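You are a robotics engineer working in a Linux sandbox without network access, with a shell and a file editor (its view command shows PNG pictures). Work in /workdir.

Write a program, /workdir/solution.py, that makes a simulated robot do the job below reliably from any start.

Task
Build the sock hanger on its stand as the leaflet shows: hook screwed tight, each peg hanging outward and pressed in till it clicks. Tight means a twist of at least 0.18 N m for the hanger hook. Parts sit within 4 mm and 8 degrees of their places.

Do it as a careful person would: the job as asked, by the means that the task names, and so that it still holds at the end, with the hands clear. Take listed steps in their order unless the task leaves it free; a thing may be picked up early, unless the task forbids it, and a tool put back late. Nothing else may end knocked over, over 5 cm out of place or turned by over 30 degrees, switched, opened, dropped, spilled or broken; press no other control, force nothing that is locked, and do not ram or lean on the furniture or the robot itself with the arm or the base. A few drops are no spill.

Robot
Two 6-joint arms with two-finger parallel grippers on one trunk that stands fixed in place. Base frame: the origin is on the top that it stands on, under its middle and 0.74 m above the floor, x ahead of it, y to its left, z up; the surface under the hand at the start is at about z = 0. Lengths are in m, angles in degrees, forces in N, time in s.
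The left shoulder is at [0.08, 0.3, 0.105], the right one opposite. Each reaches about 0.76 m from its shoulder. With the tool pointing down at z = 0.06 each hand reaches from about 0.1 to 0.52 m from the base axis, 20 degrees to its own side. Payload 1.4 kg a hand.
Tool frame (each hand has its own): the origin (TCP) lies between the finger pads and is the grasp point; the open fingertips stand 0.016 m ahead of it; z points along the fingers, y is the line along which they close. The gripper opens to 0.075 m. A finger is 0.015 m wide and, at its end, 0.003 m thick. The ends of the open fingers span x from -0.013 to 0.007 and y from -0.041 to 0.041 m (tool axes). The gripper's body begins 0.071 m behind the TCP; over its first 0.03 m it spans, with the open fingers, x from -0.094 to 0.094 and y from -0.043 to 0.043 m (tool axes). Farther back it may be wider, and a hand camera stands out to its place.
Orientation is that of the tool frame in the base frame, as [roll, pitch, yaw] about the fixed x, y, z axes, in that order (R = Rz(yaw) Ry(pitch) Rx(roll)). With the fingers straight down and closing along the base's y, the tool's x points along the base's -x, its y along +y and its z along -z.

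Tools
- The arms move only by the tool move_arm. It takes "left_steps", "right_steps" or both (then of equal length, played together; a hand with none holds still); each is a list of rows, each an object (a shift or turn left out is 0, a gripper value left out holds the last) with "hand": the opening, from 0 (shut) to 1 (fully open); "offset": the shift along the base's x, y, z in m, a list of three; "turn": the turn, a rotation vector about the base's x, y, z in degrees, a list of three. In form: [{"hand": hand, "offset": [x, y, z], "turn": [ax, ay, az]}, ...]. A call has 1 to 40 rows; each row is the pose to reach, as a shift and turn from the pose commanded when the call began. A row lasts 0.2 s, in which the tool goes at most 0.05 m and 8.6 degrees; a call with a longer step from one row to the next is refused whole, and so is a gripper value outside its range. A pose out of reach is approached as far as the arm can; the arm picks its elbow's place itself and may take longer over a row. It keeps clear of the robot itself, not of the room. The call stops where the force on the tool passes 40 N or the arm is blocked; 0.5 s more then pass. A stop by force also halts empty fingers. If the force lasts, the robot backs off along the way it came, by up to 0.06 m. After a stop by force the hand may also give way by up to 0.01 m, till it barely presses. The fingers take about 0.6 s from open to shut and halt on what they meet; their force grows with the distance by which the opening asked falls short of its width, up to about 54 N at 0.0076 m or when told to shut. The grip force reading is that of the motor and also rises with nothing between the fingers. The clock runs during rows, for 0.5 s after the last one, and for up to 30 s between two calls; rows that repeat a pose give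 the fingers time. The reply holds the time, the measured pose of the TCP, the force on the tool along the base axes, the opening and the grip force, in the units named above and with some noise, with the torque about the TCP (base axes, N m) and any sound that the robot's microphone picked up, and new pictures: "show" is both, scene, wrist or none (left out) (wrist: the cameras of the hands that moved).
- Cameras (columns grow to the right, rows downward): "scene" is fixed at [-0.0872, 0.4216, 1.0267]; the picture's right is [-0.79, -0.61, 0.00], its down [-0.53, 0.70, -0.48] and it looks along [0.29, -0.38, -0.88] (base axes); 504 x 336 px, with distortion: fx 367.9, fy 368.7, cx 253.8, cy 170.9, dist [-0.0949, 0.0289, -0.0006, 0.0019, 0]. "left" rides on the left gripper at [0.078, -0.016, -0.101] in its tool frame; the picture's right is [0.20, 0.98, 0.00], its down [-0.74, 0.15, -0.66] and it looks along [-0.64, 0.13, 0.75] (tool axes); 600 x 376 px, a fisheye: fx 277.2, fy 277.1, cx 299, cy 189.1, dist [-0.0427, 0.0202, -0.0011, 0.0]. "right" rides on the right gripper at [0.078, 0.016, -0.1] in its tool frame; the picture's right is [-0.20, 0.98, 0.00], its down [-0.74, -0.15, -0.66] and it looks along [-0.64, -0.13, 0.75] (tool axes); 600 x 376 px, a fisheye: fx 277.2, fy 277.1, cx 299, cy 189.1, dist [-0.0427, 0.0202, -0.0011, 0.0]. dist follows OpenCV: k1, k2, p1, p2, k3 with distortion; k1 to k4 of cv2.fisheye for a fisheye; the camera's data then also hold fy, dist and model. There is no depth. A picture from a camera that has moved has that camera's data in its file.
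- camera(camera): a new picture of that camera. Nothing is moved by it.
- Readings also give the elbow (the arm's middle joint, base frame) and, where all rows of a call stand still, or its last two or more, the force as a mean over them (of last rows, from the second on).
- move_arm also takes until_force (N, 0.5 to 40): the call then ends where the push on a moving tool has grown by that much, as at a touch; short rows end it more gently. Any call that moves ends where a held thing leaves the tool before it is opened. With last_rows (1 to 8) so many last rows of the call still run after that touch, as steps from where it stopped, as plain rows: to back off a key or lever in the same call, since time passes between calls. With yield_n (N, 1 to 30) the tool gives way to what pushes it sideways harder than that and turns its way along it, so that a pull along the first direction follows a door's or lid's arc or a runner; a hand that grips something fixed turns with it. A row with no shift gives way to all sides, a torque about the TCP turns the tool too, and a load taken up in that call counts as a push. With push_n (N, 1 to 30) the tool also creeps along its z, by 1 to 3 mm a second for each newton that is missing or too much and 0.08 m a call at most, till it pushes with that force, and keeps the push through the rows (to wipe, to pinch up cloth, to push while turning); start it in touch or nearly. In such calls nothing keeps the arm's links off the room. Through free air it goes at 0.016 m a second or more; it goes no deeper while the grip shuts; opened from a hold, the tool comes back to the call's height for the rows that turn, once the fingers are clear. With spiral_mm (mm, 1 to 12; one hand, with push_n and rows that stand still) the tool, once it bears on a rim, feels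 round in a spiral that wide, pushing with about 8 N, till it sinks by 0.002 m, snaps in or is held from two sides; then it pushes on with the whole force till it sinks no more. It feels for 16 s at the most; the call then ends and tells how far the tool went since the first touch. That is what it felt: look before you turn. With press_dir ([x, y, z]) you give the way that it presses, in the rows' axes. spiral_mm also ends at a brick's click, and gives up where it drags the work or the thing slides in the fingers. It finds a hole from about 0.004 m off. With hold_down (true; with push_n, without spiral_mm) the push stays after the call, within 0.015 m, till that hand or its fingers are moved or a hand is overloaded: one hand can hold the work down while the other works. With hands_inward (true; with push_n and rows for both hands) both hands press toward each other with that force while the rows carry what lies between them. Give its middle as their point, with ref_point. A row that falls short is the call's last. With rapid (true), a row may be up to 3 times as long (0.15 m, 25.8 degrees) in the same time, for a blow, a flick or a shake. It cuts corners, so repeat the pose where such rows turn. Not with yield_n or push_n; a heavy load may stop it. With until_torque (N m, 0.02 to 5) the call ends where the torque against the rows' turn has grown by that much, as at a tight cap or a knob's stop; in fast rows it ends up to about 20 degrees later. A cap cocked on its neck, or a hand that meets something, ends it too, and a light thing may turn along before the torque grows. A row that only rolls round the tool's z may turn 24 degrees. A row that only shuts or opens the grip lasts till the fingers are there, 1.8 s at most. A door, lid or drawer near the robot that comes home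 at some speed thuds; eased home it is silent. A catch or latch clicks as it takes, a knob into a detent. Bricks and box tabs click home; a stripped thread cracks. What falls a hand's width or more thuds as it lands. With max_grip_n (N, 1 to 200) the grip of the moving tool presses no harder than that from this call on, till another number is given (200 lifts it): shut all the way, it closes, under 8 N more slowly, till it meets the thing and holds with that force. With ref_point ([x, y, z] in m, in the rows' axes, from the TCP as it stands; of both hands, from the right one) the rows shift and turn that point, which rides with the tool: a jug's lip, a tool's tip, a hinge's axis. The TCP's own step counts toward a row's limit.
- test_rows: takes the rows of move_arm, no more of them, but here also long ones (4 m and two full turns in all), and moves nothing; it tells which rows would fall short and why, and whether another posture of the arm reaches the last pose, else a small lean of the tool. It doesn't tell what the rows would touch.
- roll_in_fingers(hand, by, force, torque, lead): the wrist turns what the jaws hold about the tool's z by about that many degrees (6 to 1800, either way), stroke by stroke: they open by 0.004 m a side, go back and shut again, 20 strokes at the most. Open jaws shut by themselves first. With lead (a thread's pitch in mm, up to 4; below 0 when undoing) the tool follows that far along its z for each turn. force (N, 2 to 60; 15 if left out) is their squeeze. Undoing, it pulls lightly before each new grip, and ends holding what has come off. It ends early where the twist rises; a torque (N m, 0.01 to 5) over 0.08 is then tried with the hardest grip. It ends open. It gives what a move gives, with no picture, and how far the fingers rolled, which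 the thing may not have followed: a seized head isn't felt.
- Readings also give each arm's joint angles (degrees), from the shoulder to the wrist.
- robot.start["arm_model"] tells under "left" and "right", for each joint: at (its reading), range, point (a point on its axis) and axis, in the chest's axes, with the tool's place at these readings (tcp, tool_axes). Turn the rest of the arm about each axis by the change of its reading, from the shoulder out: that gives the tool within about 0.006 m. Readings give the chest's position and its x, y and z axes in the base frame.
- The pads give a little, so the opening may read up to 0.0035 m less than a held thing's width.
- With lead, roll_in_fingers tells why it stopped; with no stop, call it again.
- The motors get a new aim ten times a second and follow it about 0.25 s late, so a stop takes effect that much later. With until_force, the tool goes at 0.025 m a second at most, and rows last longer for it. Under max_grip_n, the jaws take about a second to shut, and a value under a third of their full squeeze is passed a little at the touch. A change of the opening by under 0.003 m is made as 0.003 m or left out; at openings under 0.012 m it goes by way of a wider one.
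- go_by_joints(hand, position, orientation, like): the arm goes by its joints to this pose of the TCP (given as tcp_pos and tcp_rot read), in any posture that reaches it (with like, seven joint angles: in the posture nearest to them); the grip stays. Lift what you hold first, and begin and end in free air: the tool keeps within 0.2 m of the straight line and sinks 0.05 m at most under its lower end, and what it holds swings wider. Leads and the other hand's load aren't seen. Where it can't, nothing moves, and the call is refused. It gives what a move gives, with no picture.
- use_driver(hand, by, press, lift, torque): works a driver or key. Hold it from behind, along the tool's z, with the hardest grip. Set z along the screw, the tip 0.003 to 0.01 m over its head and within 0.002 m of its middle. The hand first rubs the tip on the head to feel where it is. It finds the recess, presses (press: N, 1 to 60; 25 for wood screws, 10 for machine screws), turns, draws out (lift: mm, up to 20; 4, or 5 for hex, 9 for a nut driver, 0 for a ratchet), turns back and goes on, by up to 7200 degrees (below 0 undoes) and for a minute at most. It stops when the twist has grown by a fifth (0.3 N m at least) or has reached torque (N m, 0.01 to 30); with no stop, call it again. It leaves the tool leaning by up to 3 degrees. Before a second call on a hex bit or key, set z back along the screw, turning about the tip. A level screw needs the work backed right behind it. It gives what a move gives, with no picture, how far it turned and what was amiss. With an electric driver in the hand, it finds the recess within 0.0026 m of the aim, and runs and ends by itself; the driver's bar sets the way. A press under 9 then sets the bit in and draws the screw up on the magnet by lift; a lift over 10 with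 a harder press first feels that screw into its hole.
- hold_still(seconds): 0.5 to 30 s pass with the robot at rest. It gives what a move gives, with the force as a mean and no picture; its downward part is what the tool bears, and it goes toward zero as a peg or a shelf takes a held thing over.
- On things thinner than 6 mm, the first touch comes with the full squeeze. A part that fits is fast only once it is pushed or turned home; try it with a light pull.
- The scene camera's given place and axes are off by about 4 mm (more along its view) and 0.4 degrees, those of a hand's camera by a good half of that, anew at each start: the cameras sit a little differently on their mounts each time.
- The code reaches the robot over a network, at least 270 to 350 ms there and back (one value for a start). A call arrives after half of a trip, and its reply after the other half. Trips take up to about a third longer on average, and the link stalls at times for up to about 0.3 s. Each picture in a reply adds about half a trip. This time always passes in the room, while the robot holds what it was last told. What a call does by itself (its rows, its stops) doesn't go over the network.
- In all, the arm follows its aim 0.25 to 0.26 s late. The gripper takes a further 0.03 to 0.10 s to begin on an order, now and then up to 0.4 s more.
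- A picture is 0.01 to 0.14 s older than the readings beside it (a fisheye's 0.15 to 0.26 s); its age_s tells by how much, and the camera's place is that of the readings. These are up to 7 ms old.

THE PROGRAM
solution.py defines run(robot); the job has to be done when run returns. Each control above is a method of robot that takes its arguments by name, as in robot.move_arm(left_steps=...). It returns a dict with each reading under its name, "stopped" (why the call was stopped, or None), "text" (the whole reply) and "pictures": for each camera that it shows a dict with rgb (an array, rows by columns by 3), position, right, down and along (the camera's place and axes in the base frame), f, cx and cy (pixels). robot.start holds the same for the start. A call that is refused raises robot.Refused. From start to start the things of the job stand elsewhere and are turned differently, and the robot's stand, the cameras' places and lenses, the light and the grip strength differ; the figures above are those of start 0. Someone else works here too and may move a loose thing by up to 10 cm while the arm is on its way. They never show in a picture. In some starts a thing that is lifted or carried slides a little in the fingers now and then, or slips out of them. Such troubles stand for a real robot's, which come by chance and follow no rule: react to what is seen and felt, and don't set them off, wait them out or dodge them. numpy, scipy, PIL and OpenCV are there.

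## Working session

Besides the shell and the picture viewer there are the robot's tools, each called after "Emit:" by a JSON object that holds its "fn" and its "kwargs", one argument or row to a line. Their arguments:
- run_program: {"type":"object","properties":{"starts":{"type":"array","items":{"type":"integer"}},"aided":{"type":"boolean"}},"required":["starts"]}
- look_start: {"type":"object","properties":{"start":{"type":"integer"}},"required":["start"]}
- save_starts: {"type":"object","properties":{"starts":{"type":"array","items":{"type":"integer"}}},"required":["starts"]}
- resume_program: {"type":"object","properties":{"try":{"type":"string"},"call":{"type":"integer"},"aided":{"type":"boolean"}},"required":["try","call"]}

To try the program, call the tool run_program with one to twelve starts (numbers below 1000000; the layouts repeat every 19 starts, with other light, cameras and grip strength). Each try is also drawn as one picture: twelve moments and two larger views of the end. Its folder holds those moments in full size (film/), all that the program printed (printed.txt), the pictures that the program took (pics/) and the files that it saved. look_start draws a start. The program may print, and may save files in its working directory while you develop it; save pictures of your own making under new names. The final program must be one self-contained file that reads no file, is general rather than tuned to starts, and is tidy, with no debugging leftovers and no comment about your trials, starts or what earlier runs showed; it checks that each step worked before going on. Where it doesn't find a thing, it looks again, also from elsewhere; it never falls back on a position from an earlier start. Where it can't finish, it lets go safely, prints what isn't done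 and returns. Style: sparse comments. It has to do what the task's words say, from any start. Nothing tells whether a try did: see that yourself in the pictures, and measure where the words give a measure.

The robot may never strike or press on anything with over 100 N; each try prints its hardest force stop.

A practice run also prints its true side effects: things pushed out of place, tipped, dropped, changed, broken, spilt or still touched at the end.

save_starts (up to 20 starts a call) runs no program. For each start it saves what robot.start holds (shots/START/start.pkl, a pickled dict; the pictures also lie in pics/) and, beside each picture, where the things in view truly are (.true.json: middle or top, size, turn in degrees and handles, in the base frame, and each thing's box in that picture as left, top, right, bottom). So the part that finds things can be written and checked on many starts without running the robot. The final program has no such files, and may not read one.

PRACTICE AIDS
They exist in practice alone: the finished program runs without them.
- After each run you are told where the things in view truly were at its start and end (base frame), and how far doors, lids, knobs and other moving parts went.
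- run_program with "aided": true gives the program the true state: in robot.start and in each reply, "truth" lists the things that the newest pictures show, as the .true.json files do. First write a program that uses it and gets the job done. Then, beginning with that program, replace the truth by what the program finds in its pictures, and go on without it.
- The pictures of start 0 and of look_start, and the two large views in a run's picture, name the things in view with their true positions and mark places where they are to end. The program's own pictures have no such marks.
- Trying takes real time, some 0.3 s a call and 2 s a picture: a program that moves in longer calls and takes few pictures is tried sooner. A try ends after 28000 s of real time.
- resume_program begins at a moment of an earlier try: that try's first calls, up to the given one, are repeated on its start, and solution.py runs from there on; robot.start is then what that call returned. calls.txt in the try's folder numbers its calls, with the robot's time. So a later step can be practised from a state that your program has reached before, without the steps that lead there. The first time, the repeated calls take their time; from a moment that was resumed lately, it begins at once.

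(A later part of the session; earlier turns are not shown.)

View /tmp/m1.png

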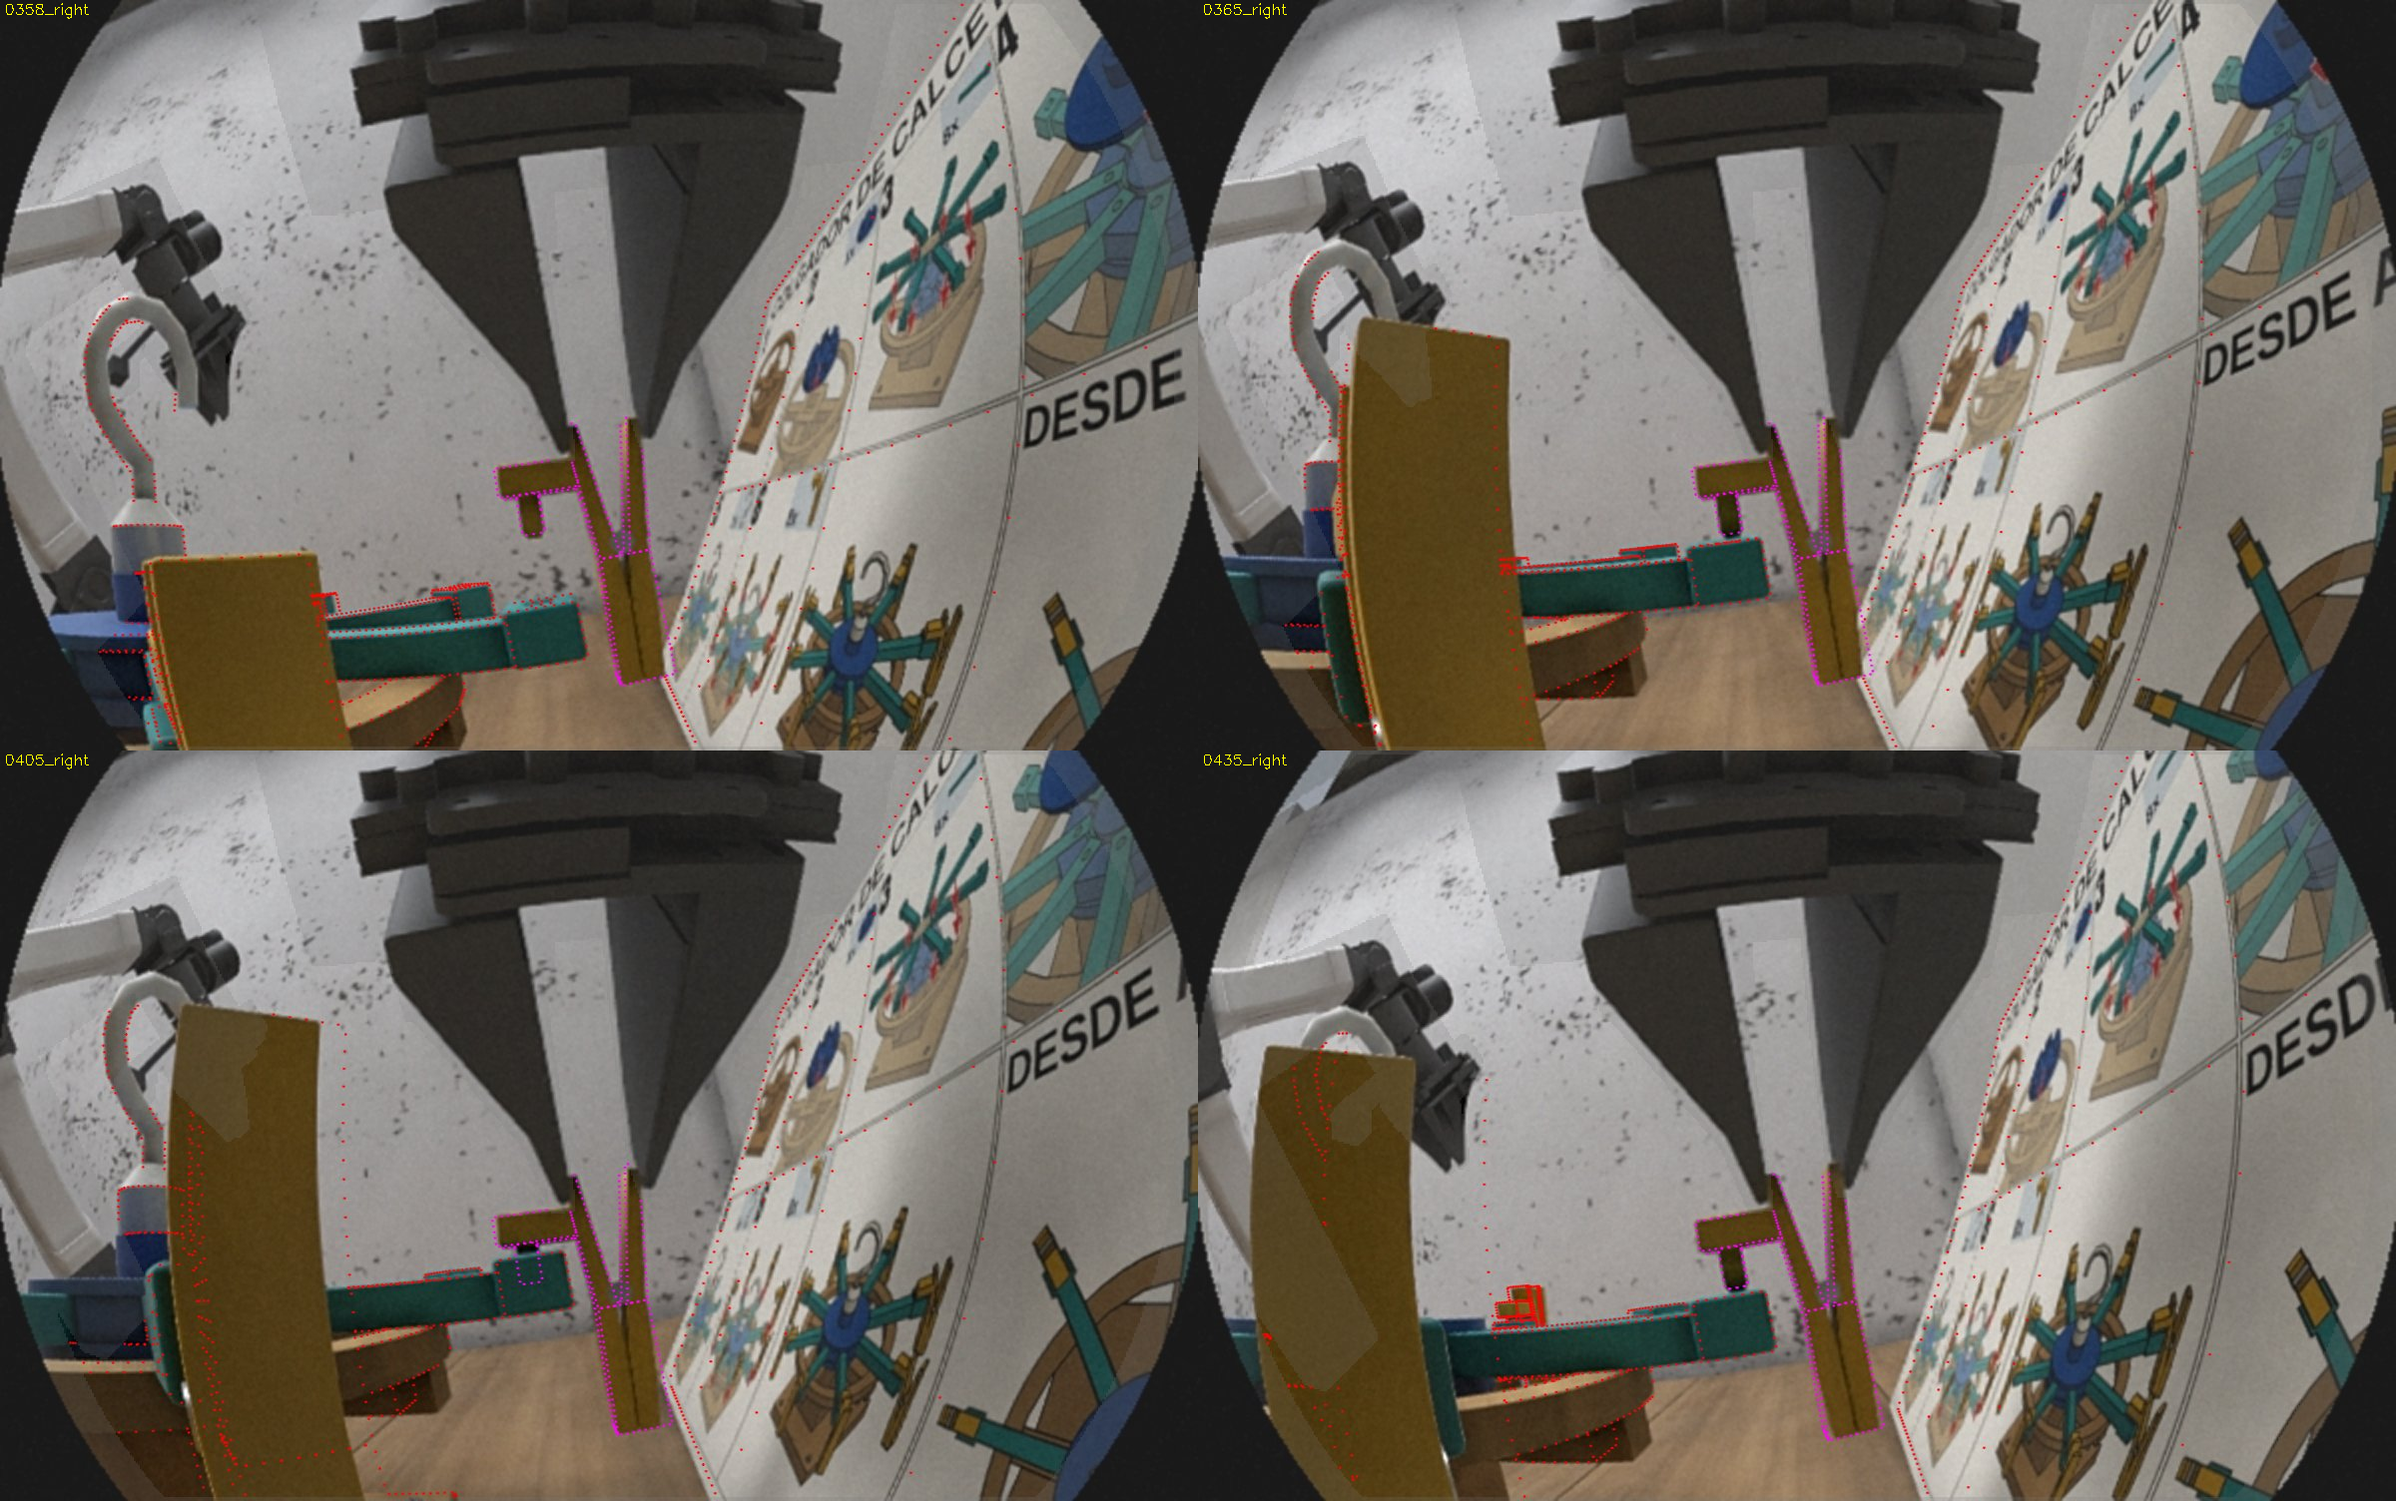

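```bash
cd /workdir && cat src/n_fasten.py src/o_run.py; ls runs/032_start4756 | head -30
```

```text
# ---------------------------------------------------------------- screwing the hook on, pressing the pegs in

QUARTER = math.pi / 2
WRENCH = [hook_grasp(quarter, 50) for quarter in range(4)]
PITCH = 0.0015
TIGHT = 0.42  # N m as read: the 0.18 asked for, the joints' friction and a margin
PUSHES = [Grasp((0, 0, 0), heading, tilt, 0, lean_cost(tilt, 15), 0,
                shift(*(rot(UP * heading * DEG) @ (0.006 * math.cos(tilt * DEG) * np.sign(tilt + 1), 0, 0.0072))) @ shift(0.001, 0, 0))
          for heading in range(0, 360, 30) for tilt in range(-10, 71, 10)]
HOLDS = [Grasp(rot(UP * (heading + side) * DEG) @ (-27, 0, 3.8), heading, tilt, 0, lean_cost(tilt, 50) + abs(side) / 100, 0)
         for heading in range(0, 360, 15) for side in (0, 50, -50) for tilt in range(30, 81, 10)] + [
         Grasp(rot(UP * way * DEG) @ (-72, 0, -0.4), way + side, tilt, 0, 4 + lean_cost(tilt, 50) + abs(side) / 200, 0)
         for way in range(0, 360, 45) for side in range(-90, 91, 15) for tilt in range(40, 71, 10)]


def upright(T):
    return flat(*T[:3, 3], yaw_of(T))


class Fastener(Builder):
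    def __init__(self, robot):
        super().__init__(robot)
        self.tightness = 0.0

    def swing(self, hand):
        """How far to either side of its bearing a hand can swing round the hook."""
        hook = self.filled[HOOKS, 0]
        around = obstacles(self.world, hand, [hook], True)
        for half in range(0, 56, 4):
            for side in (1, -1):
                T = flat(*hook.T[:3, 3], self.bearing(hand) + side * half * DEG) @ WRENCH[0].T
                if hand.room(T) < 3 * DEG or around.gap(hand.shapes(T, STROKE)) < 0.008:
                    return (half - 4) * DEG
        return 52 * DEG

    @contextlib.contextmanager
    def wrench_hand(self):
        """The hand that gets farthest round the hook; it lets go and rises whatever happens."""
        hand = max(self.hands, key=lambda h: (self.swing(h), h is self.busy))
        self.use(hand)
        try:
            yield hand
        finally:
            hand.relax()
            hand.grip(STROKE)
            self.rise(hand, 0.02)

    def straddle(self, hand, high, near, check):
        """Puts the open fingers round the hook's ring, heading at most a quarter turn short of high."""
        hook = self.filled[HOOKS, 0]
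        heading = high - (high - yaw_of(hook.T)) % QUARTER
        grasp = WRENCH[round((heading - yaw_of(hook.T)) / QUARTER) % 4]
        T, centre = upright(hook.T) @ grasp.T, hook.T[:3, 3]
        if near:
            turn = wrap(heading - heading_of(hand.T))
            reply = hand.sweep(swung(T, centre, -turn), centre, turn, opening=STROKE, picture=check)
        else:
            reply = self.travel(hand, T, STROKE, check)
        if check:
            self.locate(hand, hook, reply, doubt(1, 1, 1, 1.5, 1.5, 2 if near else 4))
            T = upright(hook.T) @ grasp.T
            hand.settle(T, (1.2, 1.2, 3), tries=2)
        return T, grasp

    def tighten(self, hand, T, grasp, low):
        """Turns on in small steps with the hardest grip. Tells whether the hook took the twist."""
        centre, firm = self.filled[HOOKS, 0].T[:3, 3], 0
        angle = wrap(heading_of(hand.T) - heading_of(T))
        while firm < 2 and angle > wrap(low - heading_of(T)) and hand.opening < grasp.width + 0.004:
            hand.sweep(swung(T, centre, angle), centre, -6 * DEG, opening=0.0)
            angle, firm = angle - 6 * DEG, firm + 1 if hand.torque[2] > TIGHT else 0
        self.tightness = hand.torque[2]
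        hand.relax()
        hand.grip(STROKE)
        return firm == 2

    def screw(self):
        """Quarter turns, gripping the ring by its faces and by its rim in turn."""
        hook = self.filled[HOOKS, 0]
        with self.wrench_hand() as hand:
            high = self.bearing(hand) + self.swing(hand)
            low, stiff = high - 100 * DEG, False
            for stroke in range(45):
                T, grasp = self.straddle(hand, high, stroke > 0, stiff or stroke % 3 == 0)
                before = heading_of(hand.T)
                reply = hand.sweep(T, hook.T[:3, 3], wrap(low - heading_of(T)), opening=grasp.width - 0.004, until_torque=0.3)
                stiff = bool(reply["stopped"]) or hand.torque[2] > 0.3
                tight = stiff and self.tighten(hand, T, grasp, low)
                turned = wrap(heading_of(hand.T) - before)
                hook.T = flat(*hook.T[:2, 3], hook.T[2, 3] + PITCH * turned / (2 * math.pi), yaw_of(hook.T) + turned)
                if tight:
                    self.locate(hand, hook, None, doubt(1, 1, 1.5, 1.5, 1.5, 4))
                    if hook.T[2, 3] > self.place(HOOKS, 0)[2, 3] + 0.003:
                        raise Trouble("the hook is stiff before it is down")
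                    hook.fast = True
                    return
        raise Trouble("the hook does not get tight")

    def skew(self):
        """How far the hanger has turned in the play that it has in the stand."""
        heads = [apply(inv(self.world.stand.T) @ arm.T, (0.0905, 0, 0)) for arm in self.world.of(ARMS)]
        return float(np.mean([wrap(math.atan2(y, x), 45 * DEG) for x, y, _ in heads]))

    def straighten(self):
        """Turns the hanger, by its hook, to the middle of that play."""
        if abs(self.skew()) < 1.0 * DEG:
            return
        with self.wrench_hand() as hand:
            T, grasp = self.straddle(hand, self.bearing(hand) + 45 * DEG, False, True)
            centre, angle = self.filled[HOOKS, 0].T[:3, 3], 0.0
            self.look(hand, hand.grip(grasp.width - 0.003, picture=True))
            for _ in range(4):
                if abs(self.skew()) > 0.6 * DEG and abs(hand.torque[2]) < 0.2:
                    angle -= np.clip(self.skew(), -2 * DEG, 2 * DEG)
                    self.look(hand, hand.go(swung(T, centre, angle), touching=True, picture=True))

    def pushes(self, hand, slot):
        """The ways for a hand to press a peg: cost, grasp, and the shapes and balls of the arm as it does."""
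        peg, around, ways = self.filled[PEGS, slot], obstacles(self.world), []
        for grasp in PUSHES:
            T = raised(upright(peg.T) @ grasp.T, 0.003)
            cost = strain(hand, T, 0.0, around, 0.015)
            if cost is None:
                continue
            q = hand.posture(T)
            deep = hand.loaded(q, 26.0)
            if hand.chain.room(deep) > DEG:
                again = sum(1 + (g.name[1] == grasp.name[1]) for h, g in peg.tried if h is hand)
                cost += grasp.cost + 0.3 * abs(q[5]) + (hand.give(q, 26.0) / 0.085) ** 2 + (5 * (deep - q)[4]) ** 2 + again
                ways.append((cost, grasp, hand.shapes(T, 0.0), np.vstack([hand.balls(raised(T, 0.015)), hand.chain.balls(deep)])))
        return sorted(ways, key=lambda w: w[0])[:24]

    def plan_pressing(self, slots):
        """The hand to press, the pose in which the other holds the hanger down, and a grasp for each slot it is to do."""
        ways = {(hand, slot): self.pushes(hand, slot) for hand in self.hands for slot in slots}
        plans, least = [], dict.fromkeys(slots, math.inf)
        for hand in self.hands:
            holder = hand.mate
            around, holds = obstacles(self.world), []
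            for grasp in HOLDS if any(ways[hand, slot] for slot in slots) else ():
                T = self.place(COVERS, 0) @ grasp.T
                cost = strain(holder, raised(T, 0.003), 0.0, around, 0.02)
                if cost is not None:
                    holds.append((cost + grasp.cost, T))
            for cost, T in sorted(holds, key=lambda h: h[0]):
                body, balls, chosen = Obstacles(holder.shapes(T, 0.0)), holder.balls(T), {}
                for slot in [slot for slot in slots if apply(inv(self.place(ARMS, slot)) @ T, TIP)[0] < 0.004]:
                    gaps, liked = [apart(way[3], balls) for way in ways[hand, slot]], 0.04 + 0.02 * len(self.filled[PEGS, slot].tried)
                    near = [(way[0] + cost / 2 + 5 * max(0, 1 - gap / liked), *way[1:])
                            for way, gap in zip(ways[hand, slot], gaps) if gap > 0.01]
                    for way in sorted(near, key=lambda w: w[0]):
                        if body.gap(way[2], 0.031, 0.03) > 0.03:
                            chosen[slot], least[slot] = way, min(least[slot], way[0])
                            break
                plans.append((hand, T, chosen))
        best = -math.inf, None
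        for hand, T, chosen in plans:
            good = {slot: way for slot, way in chosen.items() if way[0] < least[slot] + 1.5}
            worth = sum(4 + least[slot] - way[0] for slot, way in good.items())
            if good and worth > best[0]:
                best = worth, (hand, T, {slot: way[1] for slot, way in good.items()})
        if best[1] is None:
            raise Trouble("no way to press the last pegs")
        return best[1]

    def hold_down(self, hand, T):
        local = inv(self.place(COVERS, 0)) @ T
        self.look(hand, self.travel(hand, self.above(hand, T, 0.02), 0.0, picture=True))
        T = self.place(COVERS, 0) @ local
        hand.go(raised(T, 0.005))
        hand.settle(raised(T, 0.004), (3, 3, 3), TIP, 2)
        if not hand.bear(T, 7.0):
            raise Trouble("the hanger can't be held down")

    def press(self, hand, slot, grasp):
        """Pushes on a peg's block with the shut fingers till it snaps in, or has twice borne far more than that takes."""
        peg = self.filled[PEGS, slot]

        def tool():
            place = self.place(PEGS, slot)
            return flat(*place[:2, 3], max(peg.T[2, 3], place[2, 3] + 0.002), yaw_of(place)) @ grasp.T

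        peg.tried.append((hand, grasp))
        self.locate(hand, peg, self.travel(hand, self.above(hand, tool(), 0.018), 0.0, picture=True), SEATED)
        if not self.is_home(peg, slot):
            raise Lost(peg, "does not sit right")
        hand.go(raised(tool(), 0.005))
        hand.settle(raised(tool(), 0.004), (1, 1, 3), apply(inv(grasp.T), (0, 0, 0.0072)), 2)
        snaps = hand.snaps
        try:
            borne = hand.bear(tool(), 32.0) and hand.force[2] > 26.0
        finally:
            peg.fast = hand.snaps > snaps
            hand.relax()
            reply = self.rise(hand, 0.02, 0.01, True)
        peg.fast, peg.borne = peg.fast or (borne and peg.borne), borne
        self.look(hand, reply)

    def press_pegs(self):
        """One hand holds the hanger down, or it would tip; the other presses the pegs that it gets at."""
        hand, hold, grasps = self.plan_pressing([slot for slot in range(PEGS.count) if not self.filled[PEGS, slot].fast])
        holder = hand.mate
        self.use(holder)
        try:
            self.hold_down(holder, hold)
            for slot in sorted(grasps, key=lambda slot: wrap(yaw_of(self.place(PEGS, slot)) - heading_of(hold))):
                self.press(hand, slot, grasps[slot])
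        finally:
            holder.relax()
            self.rise(holder, 0.025, 0.01)
        self.use(holder)
        if not all(self.filled[PEGS, slot].fast for slot in grasps):
            raise Trouble("a peg did not click")


# ---------------------------------------------------------------- the whole job

class Job(Fastener):
    def __init__(self, robot):
        super().__init__(robot)
        self.ready = self.straight = False
        self.hunts = 0

    def begin(self):
        self.survey()
        if len(self.world.fixtures()) < 3:
            raise Trouble("the stand, the leaflet or the peg rack can't be found")
        for hand in self.hands:
            self.park(hand)
        for hand in self.hands:
            self.use(hand)
            self.get_bearings(hand)
        self.make_room()
        self.ready = True

    def to_do(self):
        """What is left, in the leaflet's order: words, action and arguments."""
        steps = [] if self.ready else [("finding the parts", self.begin)]
        for kind in KINDS:
            if self.empty(kind):
                steps.append((f"placing {len(self.empty(kind))} {kind.name}(s)", self.step, kind))
            loose = kind.count - sum(t.fast for t in self.world.of(kind))
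            if kind is HOOKS and loose:
                steps.append(("tightening the hook", self.screw))
            if kind is PEGS and loose:
                steps.append((f"pressing {loose} peg(s) in", self.press_pegs))
        return steps if self.straight else steps + [("straightening the hanger", self.finish)]

    def finish(self):
        self.straighten()
        self.straight = True

    def recover(self):
        """Frees the hands and looks for what is missing."""
        for hand in self.hands:
            if hand.thing:
                self.put_aside(hand)
        if self.ready and self.world.missing() and self.hunts < 3:
            self.hunt((self.world.lost or [self.world.stand])[-1].middle())
            self.hunts = self.hunts + 1 if self.world.missing() else 0

    def work(self):
        failures = 0
        for _ in range(90):
            if not self.to_do() or failures > 8:
                return
            try:
                self.recover()
                _, action, *args = self.to_do()[0]
                action(*args)
                failures = 0
            except (Trouble, ArithmeticError, ValueError) as trouble:
                failures += 1
                print(f"Setback: {trouble}.")
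                if isinstance(trouble, Lost):
                    self.world.lose(trouble.thing)
                    self.hunts = 0

    def leave(self):
        """Sets down whatever is held and takes the hands away."""
        for hand in sorted(self.hands, key=lambda h: h is not self.busy):
            for _ in range(3):
                with contextlib.suppress(Trouble):
                    if hand.thing:
                        self.put_aside(hand)
                    self.park(hand)
                    break
            if hand.thing:
                with contextlib.suppress(Trouble):
                    hand.go(raised(hand.T, -lowest([(hand.thing.shape, hand.T @ hand.thing.T)])), 0.005, True, until_force=6)
                hand.grip(STROKE)
                with contextlib.suppress(Trouble):
                    self.rise(hand, 0.06)

    def report(self):
        if self.to_do():
            return "Not done: " + ", ".join(step[0] for step in self.to_do()) + "."
        clicked = sum(not peg.borne for peg in self.world.of(PEGS))
        return f"The sock hanger is built: the hook took {self.tightness:.2f} N m, and {clicked} pegs were heard to click."


def run(robot):
    job = Job(robot)
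    for hand in job.hands:
        hand.find_fingers(robot.start)
    for stage in (job.work, job.leave):
        try:
            stage()
        except Exception as error:
            print(f"Broke off: {error!r}")
    print(job.report())
calls.txt
ck_0000.pkl
ck_0016.pkl
ck_0041.pkl
ck_0170.pkl
ck_0186.pkl
ck_0202.pkl
ck_0285.pkl
ck_0549.pkl
ck_0662.pkl
ck_0671.pkl
film
film.png
ov
pics
printed.txt
solution.py
```

```bash
cd /workdir && cat src/h_kinds.py src/e_parts.py src/j_plan.py
```

```text
# ---------------------------------------------------------------- kinds of part, and ways to hold them

class Grasp:
    """The tool's pose in a part's frame, from where the fingertips end (mm) and how the tool points (degrees).
    A rough grasp, from the given rest, only serves to carry the part to where it can be taken better."""

    def __init__(self, tip, heading, tilt, width, cost=0.0, spare=7, frame=np.eye(4), rest=None):
        R = aim(heading * DEG, tilt * DEG)
        low = (6 if tilt >= 0 else -6) * R[2, 0]
        self.T = frame @ pose((np.array(tip) - R @ (1, 0, 15.5) - low * UP) * MM, R)
        self.width, self.open, self.cost = width * MM, (width + 2 * spare) * MM, cost
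        self.name, self.rest, self.rough = (tuple(tip), heading, tilt), rest, rest is not None

    def suits(self, rest):
        """Whether the hand stays over the table with the part resting so."""
        T = rest @ self.T
        return T[2, 2] < -0.3 and abs(T[2, 1]) < 0.45


class Kind:
    """hover: how far over its grasp a hand stops to look; lift: how far the part first goes straight up;
    entry: how far over its place it may first catch; tip: the point of it that has to find the way in;
    proud: how far over its place it rests until it is screwed or pressed home; slack: how much higher it may stick;
    held: its doubt in the fingers; beyond: how much farther from the camera it is than it looks;
    sides: on which it may come to lie when it falls, each with a direction, a width and points to pinch it by."""

    def __init__(self, name, shape, count, hover, lift, entry, tip, grasps, period=2 * math.pi, proud=0.0, slack=0.0015,
                 held=doubt(1.5, 0.5, 1.5, 0.6, 3, 0.8), beyond=0.0, sides=()):
        self.name, self.shape, self.count, self.period, self.held = name, shape, count, period, held
        self.proud, self.slack = proud, slack
        self.hover, self.lift, self.entry, self.tip, self.beyond = hover, lift, entry, np.array(tip), beyond
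        self.rests = [pose((0, 0, -shape.box[0][2]))] + [shape.resting(side[0]) for side in sides]
        for rest, (_, across, width, points) in zip(self.rests[1:], sides):
            a, b, _ = rest[:3, :3] @ across
            for k, (x, y, z) in enumerate(apply(rest, np.reshape(points, (-1, 3)) * MM)):
                frame = inv(rest) @ flat(x, y, max(0.0035, z - 0.007), math.atan2(-a, b))
                grasps = grasps + [Grasp((0, 0, 0), heading, tilt, width, 3 + k + lean_cost(tilt, 10), 7, frame, rest)
                                   for heading in (0, 180) for tilt in range(-30, 61, 15)]
        self.grasps = sorted(grasps, key=lambda g: g.cost)

    def nearest_rest(self, T):
        return max(self.rests, key=lambda rest: rest[2, :3] @ T[2, :3])

    def rested(self, T, rest=None):
        """The nearest pose in which the part rests on the table."""
        rest = self.nearest_rest(T) if rest is None else rest
        turned = flat(0, 0, 0, yaw_of(T @ inv(rest))) @ rest
        return shift(*(apply(T, self.shape.middle) - apply(turned, self.shape.middle))[:2], 0) @ turned


def lean_cost(tilt, best):
    return abs(tilt - best) / 20 + max(0, -tilt) / 20


def hook_grasp(quarter, tilt, deep=8):
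    """By the ring's faces for an even quarter, by its rim for an odd one."""
    x, y = rot(UP * quarter * math.pi / 2)[:2, 0] * deep
    z, width = ((68, 8), (55, 54.5))[quarter % 2]
    return Grasp((x, y, z), 90 * quarter, tilt, width, lean_cost(tilt, 40) + (8 - deep) / 3, 10.2)


ARMS = Kind("arm", ARM, 8, 0.04, 0.022, 0.0112, (0.003, 0, 0), [
    Grasp((x, 0, 2), heading, tilt, 11.7, lean_cost(tilt, 20) + abs(x - 38) / 15 + heading / 400)
    for x in (38, 26, 52, 12, 64) for heading in (0, 180) for tilt in range(-20, 46, 10) if x < 60 or heading or tilt >= 0] + [
    Grasp((0, 0, abs(roll) / 25 - 2.8), heading, tilt, 12.5, 2 + abs(roll) / 6 + lean_cost(tilt, 10) + abs(x - 45) / 30, 6,
          pose((x * MM, 0, 0.0058), rot(((side + roll) * DEG, 0, 0))), pose(R=rot((-side * DEG, 0, 0))))
    for side in range(0, 360, 90) for x in (45, 68, 20) for heading in (0, 180) for tilt in range(-25, 51, 15)
    for roll in range(-32, 33, 8)], sides=[(down, UP, 0, []) for down in ((0, 1, 0), (0, -1, 0), UP)])
HUBS = Kind("hub", HUB, 1, 0.05, 0.025, 0.0138, (0, 0, 0), [
    Grasp((0, 0, 33.5), heading, tilt, 14.1, lean_cost(tilt, 25), 10)
    for heading in range(0, 360, 15) for tilt in range(5, 46, 10)], 45 * DEG)
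COVERS = Kind("cover", COVER, 1, 0.04, 0.025, 0.030, (0, 0, 0), [
    Grasp((0, 0, 5.5), heading, tilt, 27.4, lean_cost(tilt, 25), 10)
    for heading in range(0, 360, 15) for tilt in range(5, 46, 10)], 0.0)
HOOKS = Kind("hook", HOOK, 1, 0.045, 0.02, 0.012, (0, 0, 0), [
    hook_grasp(quarter, tilt) for quarter in range(4) for tilt in range(20, 56, 5)] + [
    hook_grasp(quarter, tilt, 3) for quarter in (1, 3) for tilt in (45, 55, 65)], proud=0.0082,
    sides=[((0, side, 0), (1, 0, 0), 25.5, [(0, 0, 8)]) for side in (1, -1)])
PEGS = Kind("peg", PEG, 8, 0.035, 0.026, 0.013, (0, 0, -0.011), [
    Grasp((x, 0, 1.5), heading, tilt, 11.7, (x - 2) / 8 + lean_cost(tilt, 25), 6)
    for x in (3, 17) for heading in (0, 180) for tilt in range(-25, 76, 10)] + [
    Grasp((0, 0, 0), heading, tilt, 19.7, 1 + lean / 7 + lean_cost(tilt, 25), 6, pose((0.021, 0, z), rot((0, -lean * DEG, 0))))
    for lean, z in ((0, 0.0085), (7, 0.0095)) for heading in (90, 270) for tilt in range(-25, 76, 10)],
    proud=0.0035, slack=0.0038, held=doubt(0.6, 0.25, 0.6, 0.3, 1.0, 0.3), beyond=0.0008,
    sides=[(down, (0, 1, 0), 11.7, [(21, 0, -20), (21, 0, -44)]) for down in ((-1, 0, -0.6), (1, 0, 0))]
    + [((0, side, 0), (1, 0, 0), 13, [(21, 0, -30), (21, 0, -46)]) for side in (1, -1)])
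PEGS.rests.reverse()  # the steadiest first
KINDS = (HUBS, ARMS, COVERS, HOOKS, PEGS)


# ---------------------------------------------------------------- the parts, as measured (mm)

SIDEWAYS = pose(R=rot((math.pi / 2, 0, 0)))
LEAFLET_SLOPE = 0.532


def arm_shape():
    """Origin under the round hole, x toward the head."""
    s = Shape("teal")
    s.prism(rect(-7.5, 82, -5.85, 5.85), 0, 11.6)
    s.prism(rect(82, 99.1, -8.6, 8.6), 0, 14.5)
    s.prism(square(3.5, 90.5), 0, 14.5, edges="tb", hole=True)
    s.prism(circle(2.85, 10), 0, 11.6, edges="tb", hole=True)
    return s.done()


def hub_shape():
    """Origin under the foot, x toward a pin."""
    s = Shape("blue")
    s.cylinder(14, 0, 14, edges="")
    s.cylinder(44.8, 14, 20, 64)
    s.cylinder(20, 20, 31.8, 40)
    s.cylinder(7.04, 31.8, 48.8, 16)
    s.cylinder(3.9, 48.8, 61, 12, edges="s")
    s.cylinder(3, 61, 62, 12, edges="t")
    for k in range(8):
        s.prism([[24.9, -3], [41.9, -10], [41.9, 10], [24.9, 3]], 20, 31.2, T=flat(0, 0, 0, (k + 0.5) * 45 * DEG))
        s.cylinder(1.3, 20, 28.9, 8, at=(30, 0), T=flat(0, 0, 0, k * 45 * DEG), edges="t")
    return s.done()


def cover_shape():
    s = Shape("blue")
    s.cylinder(44.8, 0, 3.8, 64)
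    s.cylinder(13.7, 3.8, 18.3, 32)
    s.prism(circle(7.5, 20), 0, 18.3, edges="t", hole=True)
    return s.done()


def hook_shape():
    """Origin under the cap, the ring in the x-z plane."""
    s = Shape("white")
    s.cylinder(13.05, 0, 13.8, 12)
    s.loft([np.c_[circle(r, 12), np.full(12, z)] for r, z in ((13.05, 13.8), (4, 21))], edges=False)
    ring = [(23.5 * math.cos(a), 0, 62.5 + 23.5 * math.sin(a)) for a in np.linspace(-40, 200, 9) * DEG]
    s.wire(4, [(0, 0, 21), (0, 0, 32)] + ring)
    return s.done()


def peg_shape():
    """Origin on the pin's axis under the block, x toward the clip."""
    s = Shape("yellow", 1.5)
    s.prism([[-6.9, 0], [12.8, 0], [12.05, 7.2], [-6.9, 7.2]], -5.88, 5.88, T=SIDEWAYS)
    s.prism(square(2.76), -10, 0)
    leg = np.array([[14.9, -18.7], [19.9, -18.7], [14.55, 15.4], [11.15, 15.4]])
    s.prism(leg, -5.83, 5.83, T=SIDEWAYS)
    s.prism(([42, 0] + leg * [-1, 1])[::-1], -5.83, 5.83, T=SIDEWAYS)
    s.prism([[14.1, -52], [27.9, -52], [27.1, -18.7], [14.9, -18.7]], -5.83, 5.83, T=SIDEWAYS)
    return s.done()


def stand_shape():
    s = Shape(None, 3.0)
    s.prism(square(69.9), 0, 12.6)
    s.prism(square(30), 12.6, 83.8)
    s.prism(square(15.7), 0, 83.8, edges="t", hole=True)
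    outer, inner = (circle(r, 32, phase=-2.7 * DEG) for r in (94.4, 80.1))
    s.prism(outer, 80, 89.7, smooth=True, solid=False)
    s.prism(inner, 80, 89.7, edges="tb", hole=True)
    for i in range(32):
        s.prism([inner[i - 1], outer[i - 1], outer[i], inner[i]], 80, 89.7, edges="")
    for k in range(4):
        s.prism(rect(30, 82, -8.9, 8.9), 68.2, 79.5, T=flat(0, 0, 0, k * 90 * DEG))
    return s.done()


def rack_shape():
    """Origin under the pin of the first peg, x as the pegs face."""
    s = Shape(None, 3.0)
    s.prism(rect(4.7, 109.1, -17, 250), 0, 7.7)
    for x in (0, 72):
        s.prism(rect(x + 7.1, x + 34.9, -14.7, 165.1), 7.7, 27.1)
    return s.done()


def leaflet_shape():
    """Origin in the middle of its lower edge, x toward its back."""
    s, lean, front = Shape(None, 8.0), pose(R=rot((0, math.atan(LEAFLET_SLOPE), 0))), (-1, 0, 0)
    s.prism(rect(0, 1, -211, 211), 0, 300, T=lean)
    for y in (-102, 0, 102):
        s.edge((0, y, 15), (0, y, 260), front, front, T=lean, count=16)
    s.edge((0, -195, 140), (0, 195, 140), front, front, T=lean, count=24)
    s.prism([[1, 0], [200, 0], [141, 264]], -211, 211, T=SIDEWAYS, edges="")
    return s.done()


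def finger_shape(side):
    """In the tool's axes, with the gripping face at y = 0."""
    s = Shape(None, 1.5)
    s.loft([[(near, side * back, z), (near, side * thick, z), (far, side * thin, z), (far, 0, z)]
            for z, near, far, back, thick, thin in
            ((14.8, 7, -5, 0, 2.7, 2.7), (-12.75, 7, -26.6, 0.66, 7.3, 2.7), (-50, 7, -45, 3.1, 22.8, 7.3))])
    return s.done()


def box_shape(*boxes):
    s = Shape(None, 4.0)
    for x0, x1, y0, y1, z0, z1 in boxes:
        s.prism(rect(x0, x1, y0, y1), z0, z1)
    return s.done()


ARM, HUB, COVER, HOOK, PEG = arm_shape(), hub_shape(), cover_shape(), hook_shape(), peg_shape()
STAND, RACK, LEAFLET = stand_shape(), rack_shape(), leaflet_shape()
PEGS_IN_RACK = [shift(0.072 * row, 0.05 * k, 0.0602) for row in range(2) for k in range(4)]
HOOK_ON_RACK = shift(0.057, 0.230, 0.008)
FINGERS = {side: finger_shape(side) for side in (1, -1)}
FINGER_BASES = {side: box_shape((-65, 7, *sorted((0, side * 23)), -62, -48), (-90, 7, *sorted((0, side * 23)), -72, -56))
                for side in (1, -1)}
WRIST = box_shape((-92, 7, -45, 45, -100, -62), (-78, -10, -34, 34, -220, -100))
CAMERA = box_shape((-15, 15, -15, 15, -26, 2))
CAMERA_ROD = box_shape((-15, 85, -22, 22, -128, -108))
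LINK = box_shape((-40, 300, -38, 38, -38, 38))
ROOM = box_shape((-30, 30, -30, 30, 0, 140))
POST = box_shape((-50, 50, -50, 50, 0, 150), (-40, 40, -105, 105, 0, 8))
MAST = box_shape((-45, 45, -45, 45, 0, 60), (-35, 35, -35, 35, 60, 600))


# ---------------------------------------------------------------- planning

def parking(world, hand, azimuth=65):
    """The tool's pose with the arm folded up, high and pointing to its own side as far as the wall allows."""
    for way in np.arange(azimuth, -40, -5) * DEG * np.sign(hand.chain.base[1]):
        T = pose(hand.chain.base * [1, 1, 0] + rot(UP * way) @ (0.2, 0, 0.3), aim(way, 47 * DEG))
        if Obstacles([], world.sides).gap(hand.shapes(T, STROKE), 0.05) > 0.045:
            break
    return T


def obstacles(world, hand=None, but=(), parked=False):
    """All that stands about; for a hand also the other arm, as it is or as it will be parked."""
    placed = [(t.shape, t.T) for t in world.standing(but)] + [(MAST, np.eye(4))]
    placed += [(POST, pose((*h.chain.base[:2], 0))) for h in world.hands]
    if world.leaflet and world.leaflet not in but:
        placed.append((LEAFLET, world.leaflet.T @ shift(-0.007, 0, 0)))
    if hand is None:
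        return Obstacles(placed, world.sides + [0.01, -0.01])
    T = parking(world, hand.mate) if parked else None
    return Obstacles(placed + hand.mate.links(T), world.sides + [0.01, -0.01], hand.mate.balls(T))


def strain(hand, T, opening, around, rise, caution=1.0):
    """The cost of working at T and of rising straight from it; None if the arm can't or the hand would touch."""
    room = hand.room(T)
    if room < 4 * DEG * caution:
        return None
    room = min(room, hand.room(raised(T, rise)))
    shapes = hand.shapes(T, opening)
    if room < 2 * DEG * caution or lowest(shapes[2:]) < 0.005 + 0.003 * caution or lowest(shapes[:2]) < -0.004 + 0.002 * caution:
        return None
    gap = 0.012
    for dz in (0, rise / 2, rise):
        shapes = hand.shapes(raised(T, dz), opening)
        gap = min(around.gap(shapes[2:], gap + 0.003, 0.005) - 0.003, around.gap(shapes[:2], gap - 0.005, -0.002) + 0.005)
        if gap < 0.004 + 0.0016 * caution:
            return None
    if apart(hand.balls(T), around.balls) < 0.01 + 0.01 * caution:
        return None
    return 1.5 * max(0, 1 - room / (12 * DEG)) + 2 * (1 - gap / 0.012)


def lifted(hand, q, dz):
    """Joint angles that hold the tool higher, leaning it outward as far as that takes."""
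    T, _, axes = hand.chain.frames(q)
    for lean in range(0, 61, 10):
        up = hand.chain.solve(pose(T[:3, 3] + dz * UP, rot(-axes[1] * lean * DEG) @ T[:3, :3]))
        if hand.chain.room(up) > 2 * DEG:
            return up
    return None


def route(hand, goal, around, opening, margin, wary):
    """Joint angles to pass through from where the hand is to the goal, keeping clear of everything; or None."""
    def where(q):
        return hand.corrected(hand.chain.tool(q), q)[0]

    def clearance(T, need):
        shapes = hand.shapes(T, opening) + ([(hand.thing.shape, T @ hand.thing.T)] if hand.thing else [])
        return min(lowest(shapes), around.gap(shapes, need + 0.001, need - 0.001))

    def size(d):
        return norm(d * [0.4, 0.4, 0.35, 0.2, 0.2, 0.12], axis=-1)

    def passable(q):
        own = hand.chain.balls(q)
        if apart(own, around.balls) < berth or apart(own[:7], own[16:]) < fold or around.off_walls(own[8:17, 1]) < 0.04:
            return False
        T = where(q)
        need = min([margin] + [gap - 0.002 + 500 * margin ** 2 * norm(T[:3, 3] - E[:3, 3]) for E, gap in ends])
        return clearance(T, need) >= need

    def free(a, b):
        n = int(size(b - a) / 0.015) + 2
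        return all(passable(a + (b - a) * k / n) for k in sorted(range(1, n), key=lambda k: -(k & -k)))

    nodes = [np.clip(hand.q, hand.chain.lo, hand.chain.hi), goal]
    ends, own = [], [hand.chain.balls(q) for q in nodes]
    berth = min([margin + wary + 0.01] + [apart(b, around.balls) - 0.003 for b in own])
    fold = min([margin + wary] + [apart(b[:7], b[16:]) - 0.002 for b in own])
    for T in map(where, nodes):
        shapes = hand.shapes(T, opening) + ([(hand.thing.shape, T @ hand.thing.T)] if hand.thing else [])
        ends.append((T, min(lowest(shapes), around.gap(shapes, margin, -1))))
    checked = {}
    for batch in range(5):
        if batch == 0:
            more = [lifted(hand, nodes[0] + s * (goal - nodes[0]), dz) for s in (0, 0.5, 1) for dz in (0.03, 0.07, 0.12, 0.18)]
        else:
            more = [lifted(hand, nodes[0] + RANDOM.choice([0, 1, RANDOM.random()]) * (goal - nodes[0])
                           + RANDOM.standard_normal(6) * RANDOM.uniform(3, 15) * DEG, RANDOM.uniform(0, 0.16)) for _ in range(20)]
        nodes += [q for q in more if q is not None and passable(q)]
        Q = np.array(nodes)
        cost = size(Q[:, None] - Q[None]) + 0.01
        for (i, j), ok in checked.items():
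            cost[i, j] = cost[j, i] = cost[i, j] * ok
        for _ in range(60):
            length, before = dijkstra(cost, indices=0, return_predecessors=True)
            if np.isinf(length[1]):
                break
            path = [1]
            while path[-1]:
                path.append(before[path[-1]])
            for i, j in (sorted(pair) for pair in zip(path, path[1:])):
                if (i, j) not in checked:
                    checked[i, j] = free(nodes[i], nodes[j])
                if not checked[i, j]:
                    cost[i, j] = cost[j, i] = 0
                    break
            else:
                return [nodes[i] for i in path[::-1]]
    return None
```

```bash
cd /workdir && cat src/z_dev.py; cat exp/e6.py; sed -n 1,40p t62.py
```

```text
# ================================================================ DEV ONLY
import pickle, time, os, traceback
np.set_printoptions(suppress=True, linewidth=200, precision=2)
CALLS = [0]
T0 = time.time()
def mm(v): return np.round(np.asarray(v) * 1000, 1)
def six(d): return np.round(np.asarray(d) / UNITS, 1)
def log(*a): print('[%d]' % CALLS[0], *a, flush=True)
class Proxy:
    def __init__(self, robot): self.r = robot; self.start = robot.start; self.Refused = robot.Refused; self.last = robot.start; self.truth = None
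    def __getattr__(self, name):
        f = getattr(self.r, name)
        def call(**kw):
            CALLS[0] += 1
            r = f(**kw); self.last = r
            extra = [l for l in r['text'].split('\n') if not l.startswith(('time', 'left_', 'right_', 'chest', 'left joints', 'right joints', 'head pan'))]
            if (extra or r['stopped']) and name != 'camera': log('   ', name, 'stopped:', r['stopped'], extra)
            if r.get('truth'): self.truth = r['truth']
            return r
        return call
def thing_name(t): return t.kind.name if t.kind else {STAND: 'stand', RACK: 'rack', LEAFLET: 'leaf'}[t.shape]
_look = Skills.look
def dev_look(self, hand, *a, **kw):
    t0 = time.time(); bodies = _look(self, hand, *a, **kw); view, eye = self.seen
    log('look', hand.name, 'eye', six(eye.off()), ' '.join('%s%s:%.2f/%d%s' % ('*' if b.held else '', thing_name(t), b.score, b.seen, str(six(b.off())).replace('  ', ' ') if (b.held or (t.kind and not t.built and t.racked is None)) else '') for t, b in bodies.items() if b.seen), '%.1fs' % (time.time() - t0))
    im = cv2.resize(view.rgb[:, :, ::-1], None, fx=2, fy=2, interpolation=cv2.INTER_CUBIC)
    m = cv2.resize(view.free, None, fx=2, fy=2, interpolation=cv2.INTER_NEAREST) == 0
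    im[m] = im[m] * 0.8 + 25
    bl = [Body(t.shape, t.T) for t in self.world.standing() if t not in bodies]
    for b, parts in zip(bodies.values(), edge_points(view, eye, list(bodies.values()), bl)):
        for p in parts:
            for u, v in p[2]: cv2.circle(im, (int((u * 2 + .5) * 16), int((v * 2 + .5) * 16)), 10, (255, 0, 255) if b.held else (0, 0, 255), -1, cv2.LINE_AA, 4)
    os.makedirs('ov', exist_ok=True); cv2.imwrite('ov/%04d_%s.jpg' % (CALLS[0], hand.name), im[::-1, ::-1], [1, 85])
    pickle.dump((hand.name, hand.mount, hand.width(), hand.q, hand.lash, hand.read, eye.T, eye.prior, [(thing_name(t), b.T, b.held, b.score, b.seen, t.built) for t, b in bodies.items()]), open('ov/%04d.pkl' % CALLS[0], 'wb'))
    return bodies
Skills.look = dev_look
def singletons():
    out = {}
    for k, v in globals().items():
        if isinstance(v, (Shape, Kind)) or (isinstance(v, type) and v.__module__ == Shape.__module__): out[k] = v
    return out
def save(job, name):
    S = {id(v): k for k, v in singletons().items()}; S[id(job.robot)] = 'ROBOT'; memo = {}
    def enc(o):
        if id(o) in S: return ('@', S[id(o)])
        if type(o).__module__ == Shape.__module__:
            if id(o) not in memo:
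                memo[id(o)] = None; memo[id(o)] = (type(o).__name__, {k: enc(v) for k, v in o.__dict__.items() if k != 'seen'})
            return ('#', id(o))
        if isinstance(o, (list, tuple)): return ('L' if isinstance(o, list) else 'T', [enc(v) for v in o])
        if isinstance(o, dict): return ('D', [(enc(k), enc(v)) for k, v in o.items()])
        return ('=', o)
    root = enc(job)
    pickle.dump((root, memo, CALLS[0]), open('ck_%04d.pkl' % CALLS[0], 'wb')); log('CHECKPOINT', name, 'real %.0fs' % (time.time() - T0), 'sim', job.robot.last.get('time'))
def load(path, robot):
    root, memo, n = pickle.load(open(path, 'rb')); S = singletons(); S['ROBOT'] = robot
    objs = {k: object.__new__(S[c]) for k, (c, _) in memo.items()}
    def dec(o):
        t, v = o
        return S[v] if t == '@' else objs[v] if t == '#' else [dec(x) for x in v] if t == 'L' else tuple(dec(x) for x in v) if t == 'T' else {dec(a): dec(b) for a, b in v} if t == 'D' else v
    for k, (c, d) in memo.items(): objs[k].__dict__.update({a: dec(b) for a, b in d.items()})
    CALLS[0] = n
    return dec(root)
def state(hand, T=None, point=(0, 0, 0), tag=''):
    log(tag, hand.name, 'pos', mm(apply(hand.T, point)), 'miss', mm(hand.miss(T, point)) if T is not None else '', 'rot', six(between(T, hand.T))[3:] if T is not None else '', 'F', hand.force, 'M', hand.torque, 'open', mm(hand.opening), 'room %.0f' % (hand.chain.room(hand.q) / DEG))
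def wrap_method(cls, name, after=None, before=None):
    f = getattr(cls, name)
    def g(self, *a, **k):
        if before: before(self, *a, **k)
        r = f(self, *a, **k)
        if after: after(self, r, *a, **k)
        return r
    setattr(cls, name, g)
def gname(g): return '%s/%d/%d' % (np.round(g.name[0]).astype(int).tolist(), g.name[1], g.name[2])
def brief(T): return '%s yaw %.1f tilt %.1f' % (mm(T[:3, 3]), yaw_of(T) / DEG, tilt_of(T) / DEG)
wrap_method(Planner, 'next_move', lambda s, r, *a: log('PLAN', s.kind.name, mm(r[0].middle()), r[1].name, gname(r[2]), 'slot', r[3], '' if r[4] is None else 'RELAY ' + brief(r[4])))
wrap_method(Builder, 'proud', lambda s, r, hand, place: log('   part off', six(between(place, hand.T @ hand.thing.T)), 'tip %.1f' % (r * 1000), 'F', hand.force, 'M', hand.torque, 'lag', six(between(hand.sent, hand.read))[:3]))
wrap_method(Builder, 'release', lambda s, r, *a: log('   released', r.kind.name, brief(r.T)))
wrap_method(Hand, 'wiggle', before=lambda s, *a, **k: log('   wiggle'))
def joints(hand, tag):
    q = hand.chain.solve(hand.sent); q0 = hand.chain.solve(hand.read)
    log(tag, 'true', mm(hand.T[:3, 3]), 'lag', mm(hand.read[:3, 3] - hand.sent[:3, 3]), np.round(rotvec(hand.read[:3, :3] @ hand.sent[:3, :3].T) / DEG, 1), 'dq', None if q is None or q0 is None else np.round((q0 - q) / DEG, 2), 'F', hand.force, 'M', hand.torque)
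# the final program with logging
def after_home(s,r,t,slot):
    d=between(s.place(t.kind,slot),t.T)
    if norm(d[:3])<0.02: log('   HOME?',t.kind.name,slot,six(d),r)
wrap_method(Builder,'is_home',after_home)
wrap_method(Hand,'take',lambda s,r,t,g,T: log('   took',t.kind.name,six(between(g.T,inv(T))),'open',mm(s.opening)))
_fh=Skills.follow_held
def fh(s,view,eye,hand,others):
    b=hand.thing.taken; r=_fh(s,view,eye,hand,others)
    if hand.thing.taken is not b: log('   SLID',six(between(inv(b),inv(hand.thing.taken))),'%.2f'%r.score)
    return r
Skills.follow_held=fh
BEAR=[None]
_send=Hand.send
def send(s,*a,**k):
    r=_send(s,*a,**k)
    if BEAR[0] is not None: log('   bear',s.name,'miss',mm(s.miss(BEAR[0],TIP)),'rot',six(between(BEAR[0],s.T))[3:],'F',s.force)
    return r
Hand.send=send
_bear=Hand.bear
def bear(s,T,f):
    BEAR[0]=T
    try: return _bear(s,T,f)
    finally: BEAR[0]=None
Hand.bear=bear
wrap_method(Builder,'make_room',lambda s,r: log('ROOM after',brief(s.world.leaflet.T)),lambda s: log('ROOM before',brief(s.world.leaflet.T)))
wrap_method(Builder,'set_down',before=lambda s,h,spot: log('SET DOWN',h.thing.kind.name,brief(spot)))
wrap_method(Hand,'sweep',lambda s,r,T,c,a,**k: a<0 and log('   sweep %.0f'%(a/DEG),'Mz',s.torque[2],'open',mm(s.opening),'F',s.force))
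wrap_method(Fastener,'straddle',lambda s,r,*a: log('STROKE',gname(r[1]),'z',mm(s.filled[HOOKS,0].T[2,3]-s.place(HOOKS,0)[2,3])))
wrap_method(Fastener,'tighten',lambda s,r,*a: log('TIGHTEN',r))
wrap_method(Fastener,'skew',lambda s,r: log('SKEW %.2f'%(r/DEG),'Mz',s.busy.torque[2]))
wrap_method(Fastener,'plan_pressing',lambda s,r,*a: log('PRESS',r[0].name,{k:gname(g) for k,g in r[2].items()},'hold',mm(r[1][:3,3]-s.world.stand.T[:3,3]),round(heading_of(r[1])/DEG),round(180-tilt_of(r[1])/DEG)))
wrap_method(Fastener,'press',lambda s,r,h,slot,g: log('PRESSED',slot,s.filled[PEGS,slot].fast))
wrap_method(World,'add',before=lambda s,t: log('   ADD',t.kind.name,brief(t.T),'sure %.2f'%t.sure,'askew' if t.askew else ''))
wrap_method(World,'lose',before=lambda s,t: log('LOSE',t.kind.name,brief(t.T)))
STAGE=[None]
def stage(job):
    t=job.to_do(); name=t[0][0].translate({ord(c):None for c in '0123456789'}) if t else 'end'
    if name!=STAGE[0]:
        STAGE[0]=name; save(job,name)
        if job.ready and job.empty(HUBS):
            for t in job.world.fixtures()+job.world.things: log('  ',thing_name(t),mm(t.middle()),round(yaw_of(t.T)/DEG),round(t.sure,2))
wrap_method(Job,'recover',before=stage)
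def ended(job,r):
    save(job,'end'); log('stand',brief(job.world.stand.T))
    for (k,s),t in job.filled.items(): log('  ',k.name,s,brief(t.T))
wrap_method(Job,'leave',ended)
_run=run
def run(robot): _run(Proxy(robot))
from dev import *
import re,sys
class R: 
    Refused=Exception; start={}; last={}
for run in sys.argv[1:]:
    run=glob.glob('runs/%s*'%run)[0]
    txt=open(run+'/printed.txt').read()
    n=int(re.search(r'\[(\d+)\] CHECKPOINT pressing',txt).group(1))
    job=load(run+'/ck_%04d.pkl'%n,R())
    G={gname(g):g for g in PUSHES}
    print(run)
    for l in txt.split('\n'):
        m=re.match(r'\[\d+\] PRESS (\w+) (\{.*\})',l)
        if m: hand=[h for h in job.hands if h.name==m.group(1)][0]; gs=eval(m.group(2))
        m=re.match(r'\[\d+\]    bear (\w+) miss \[(.*?)\].* F \[(.*)\]',l)
        if m: last=m.group(2),m.group(3)
        if 'blocked' in l: print('   BLOCKED')
        m=re.match(r'\[\d+\] PRESSED (\d) (\w+)',l)
        if m:
            slot=int(m.group(1)); g=G[gs[slot]]; T=upright(job.filled[PEGS,slot].T)@g.T; q=hand.posture(T)
            ql=hand.loaded(q,20.0); d=between(hand.chain.tool(q),hand.chain.tool(ql))
            print(hand.name,slot,gs[slot],'reach %.2f'%norm((T[:3,3]-hand.chain.base)[:2]),'lag20 %.0f'%(1000*norm(d[:3])),'dq20',np.round((ql-q)/DEG,0),m.group(2),'miss',last[0],'F',last[1])
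```

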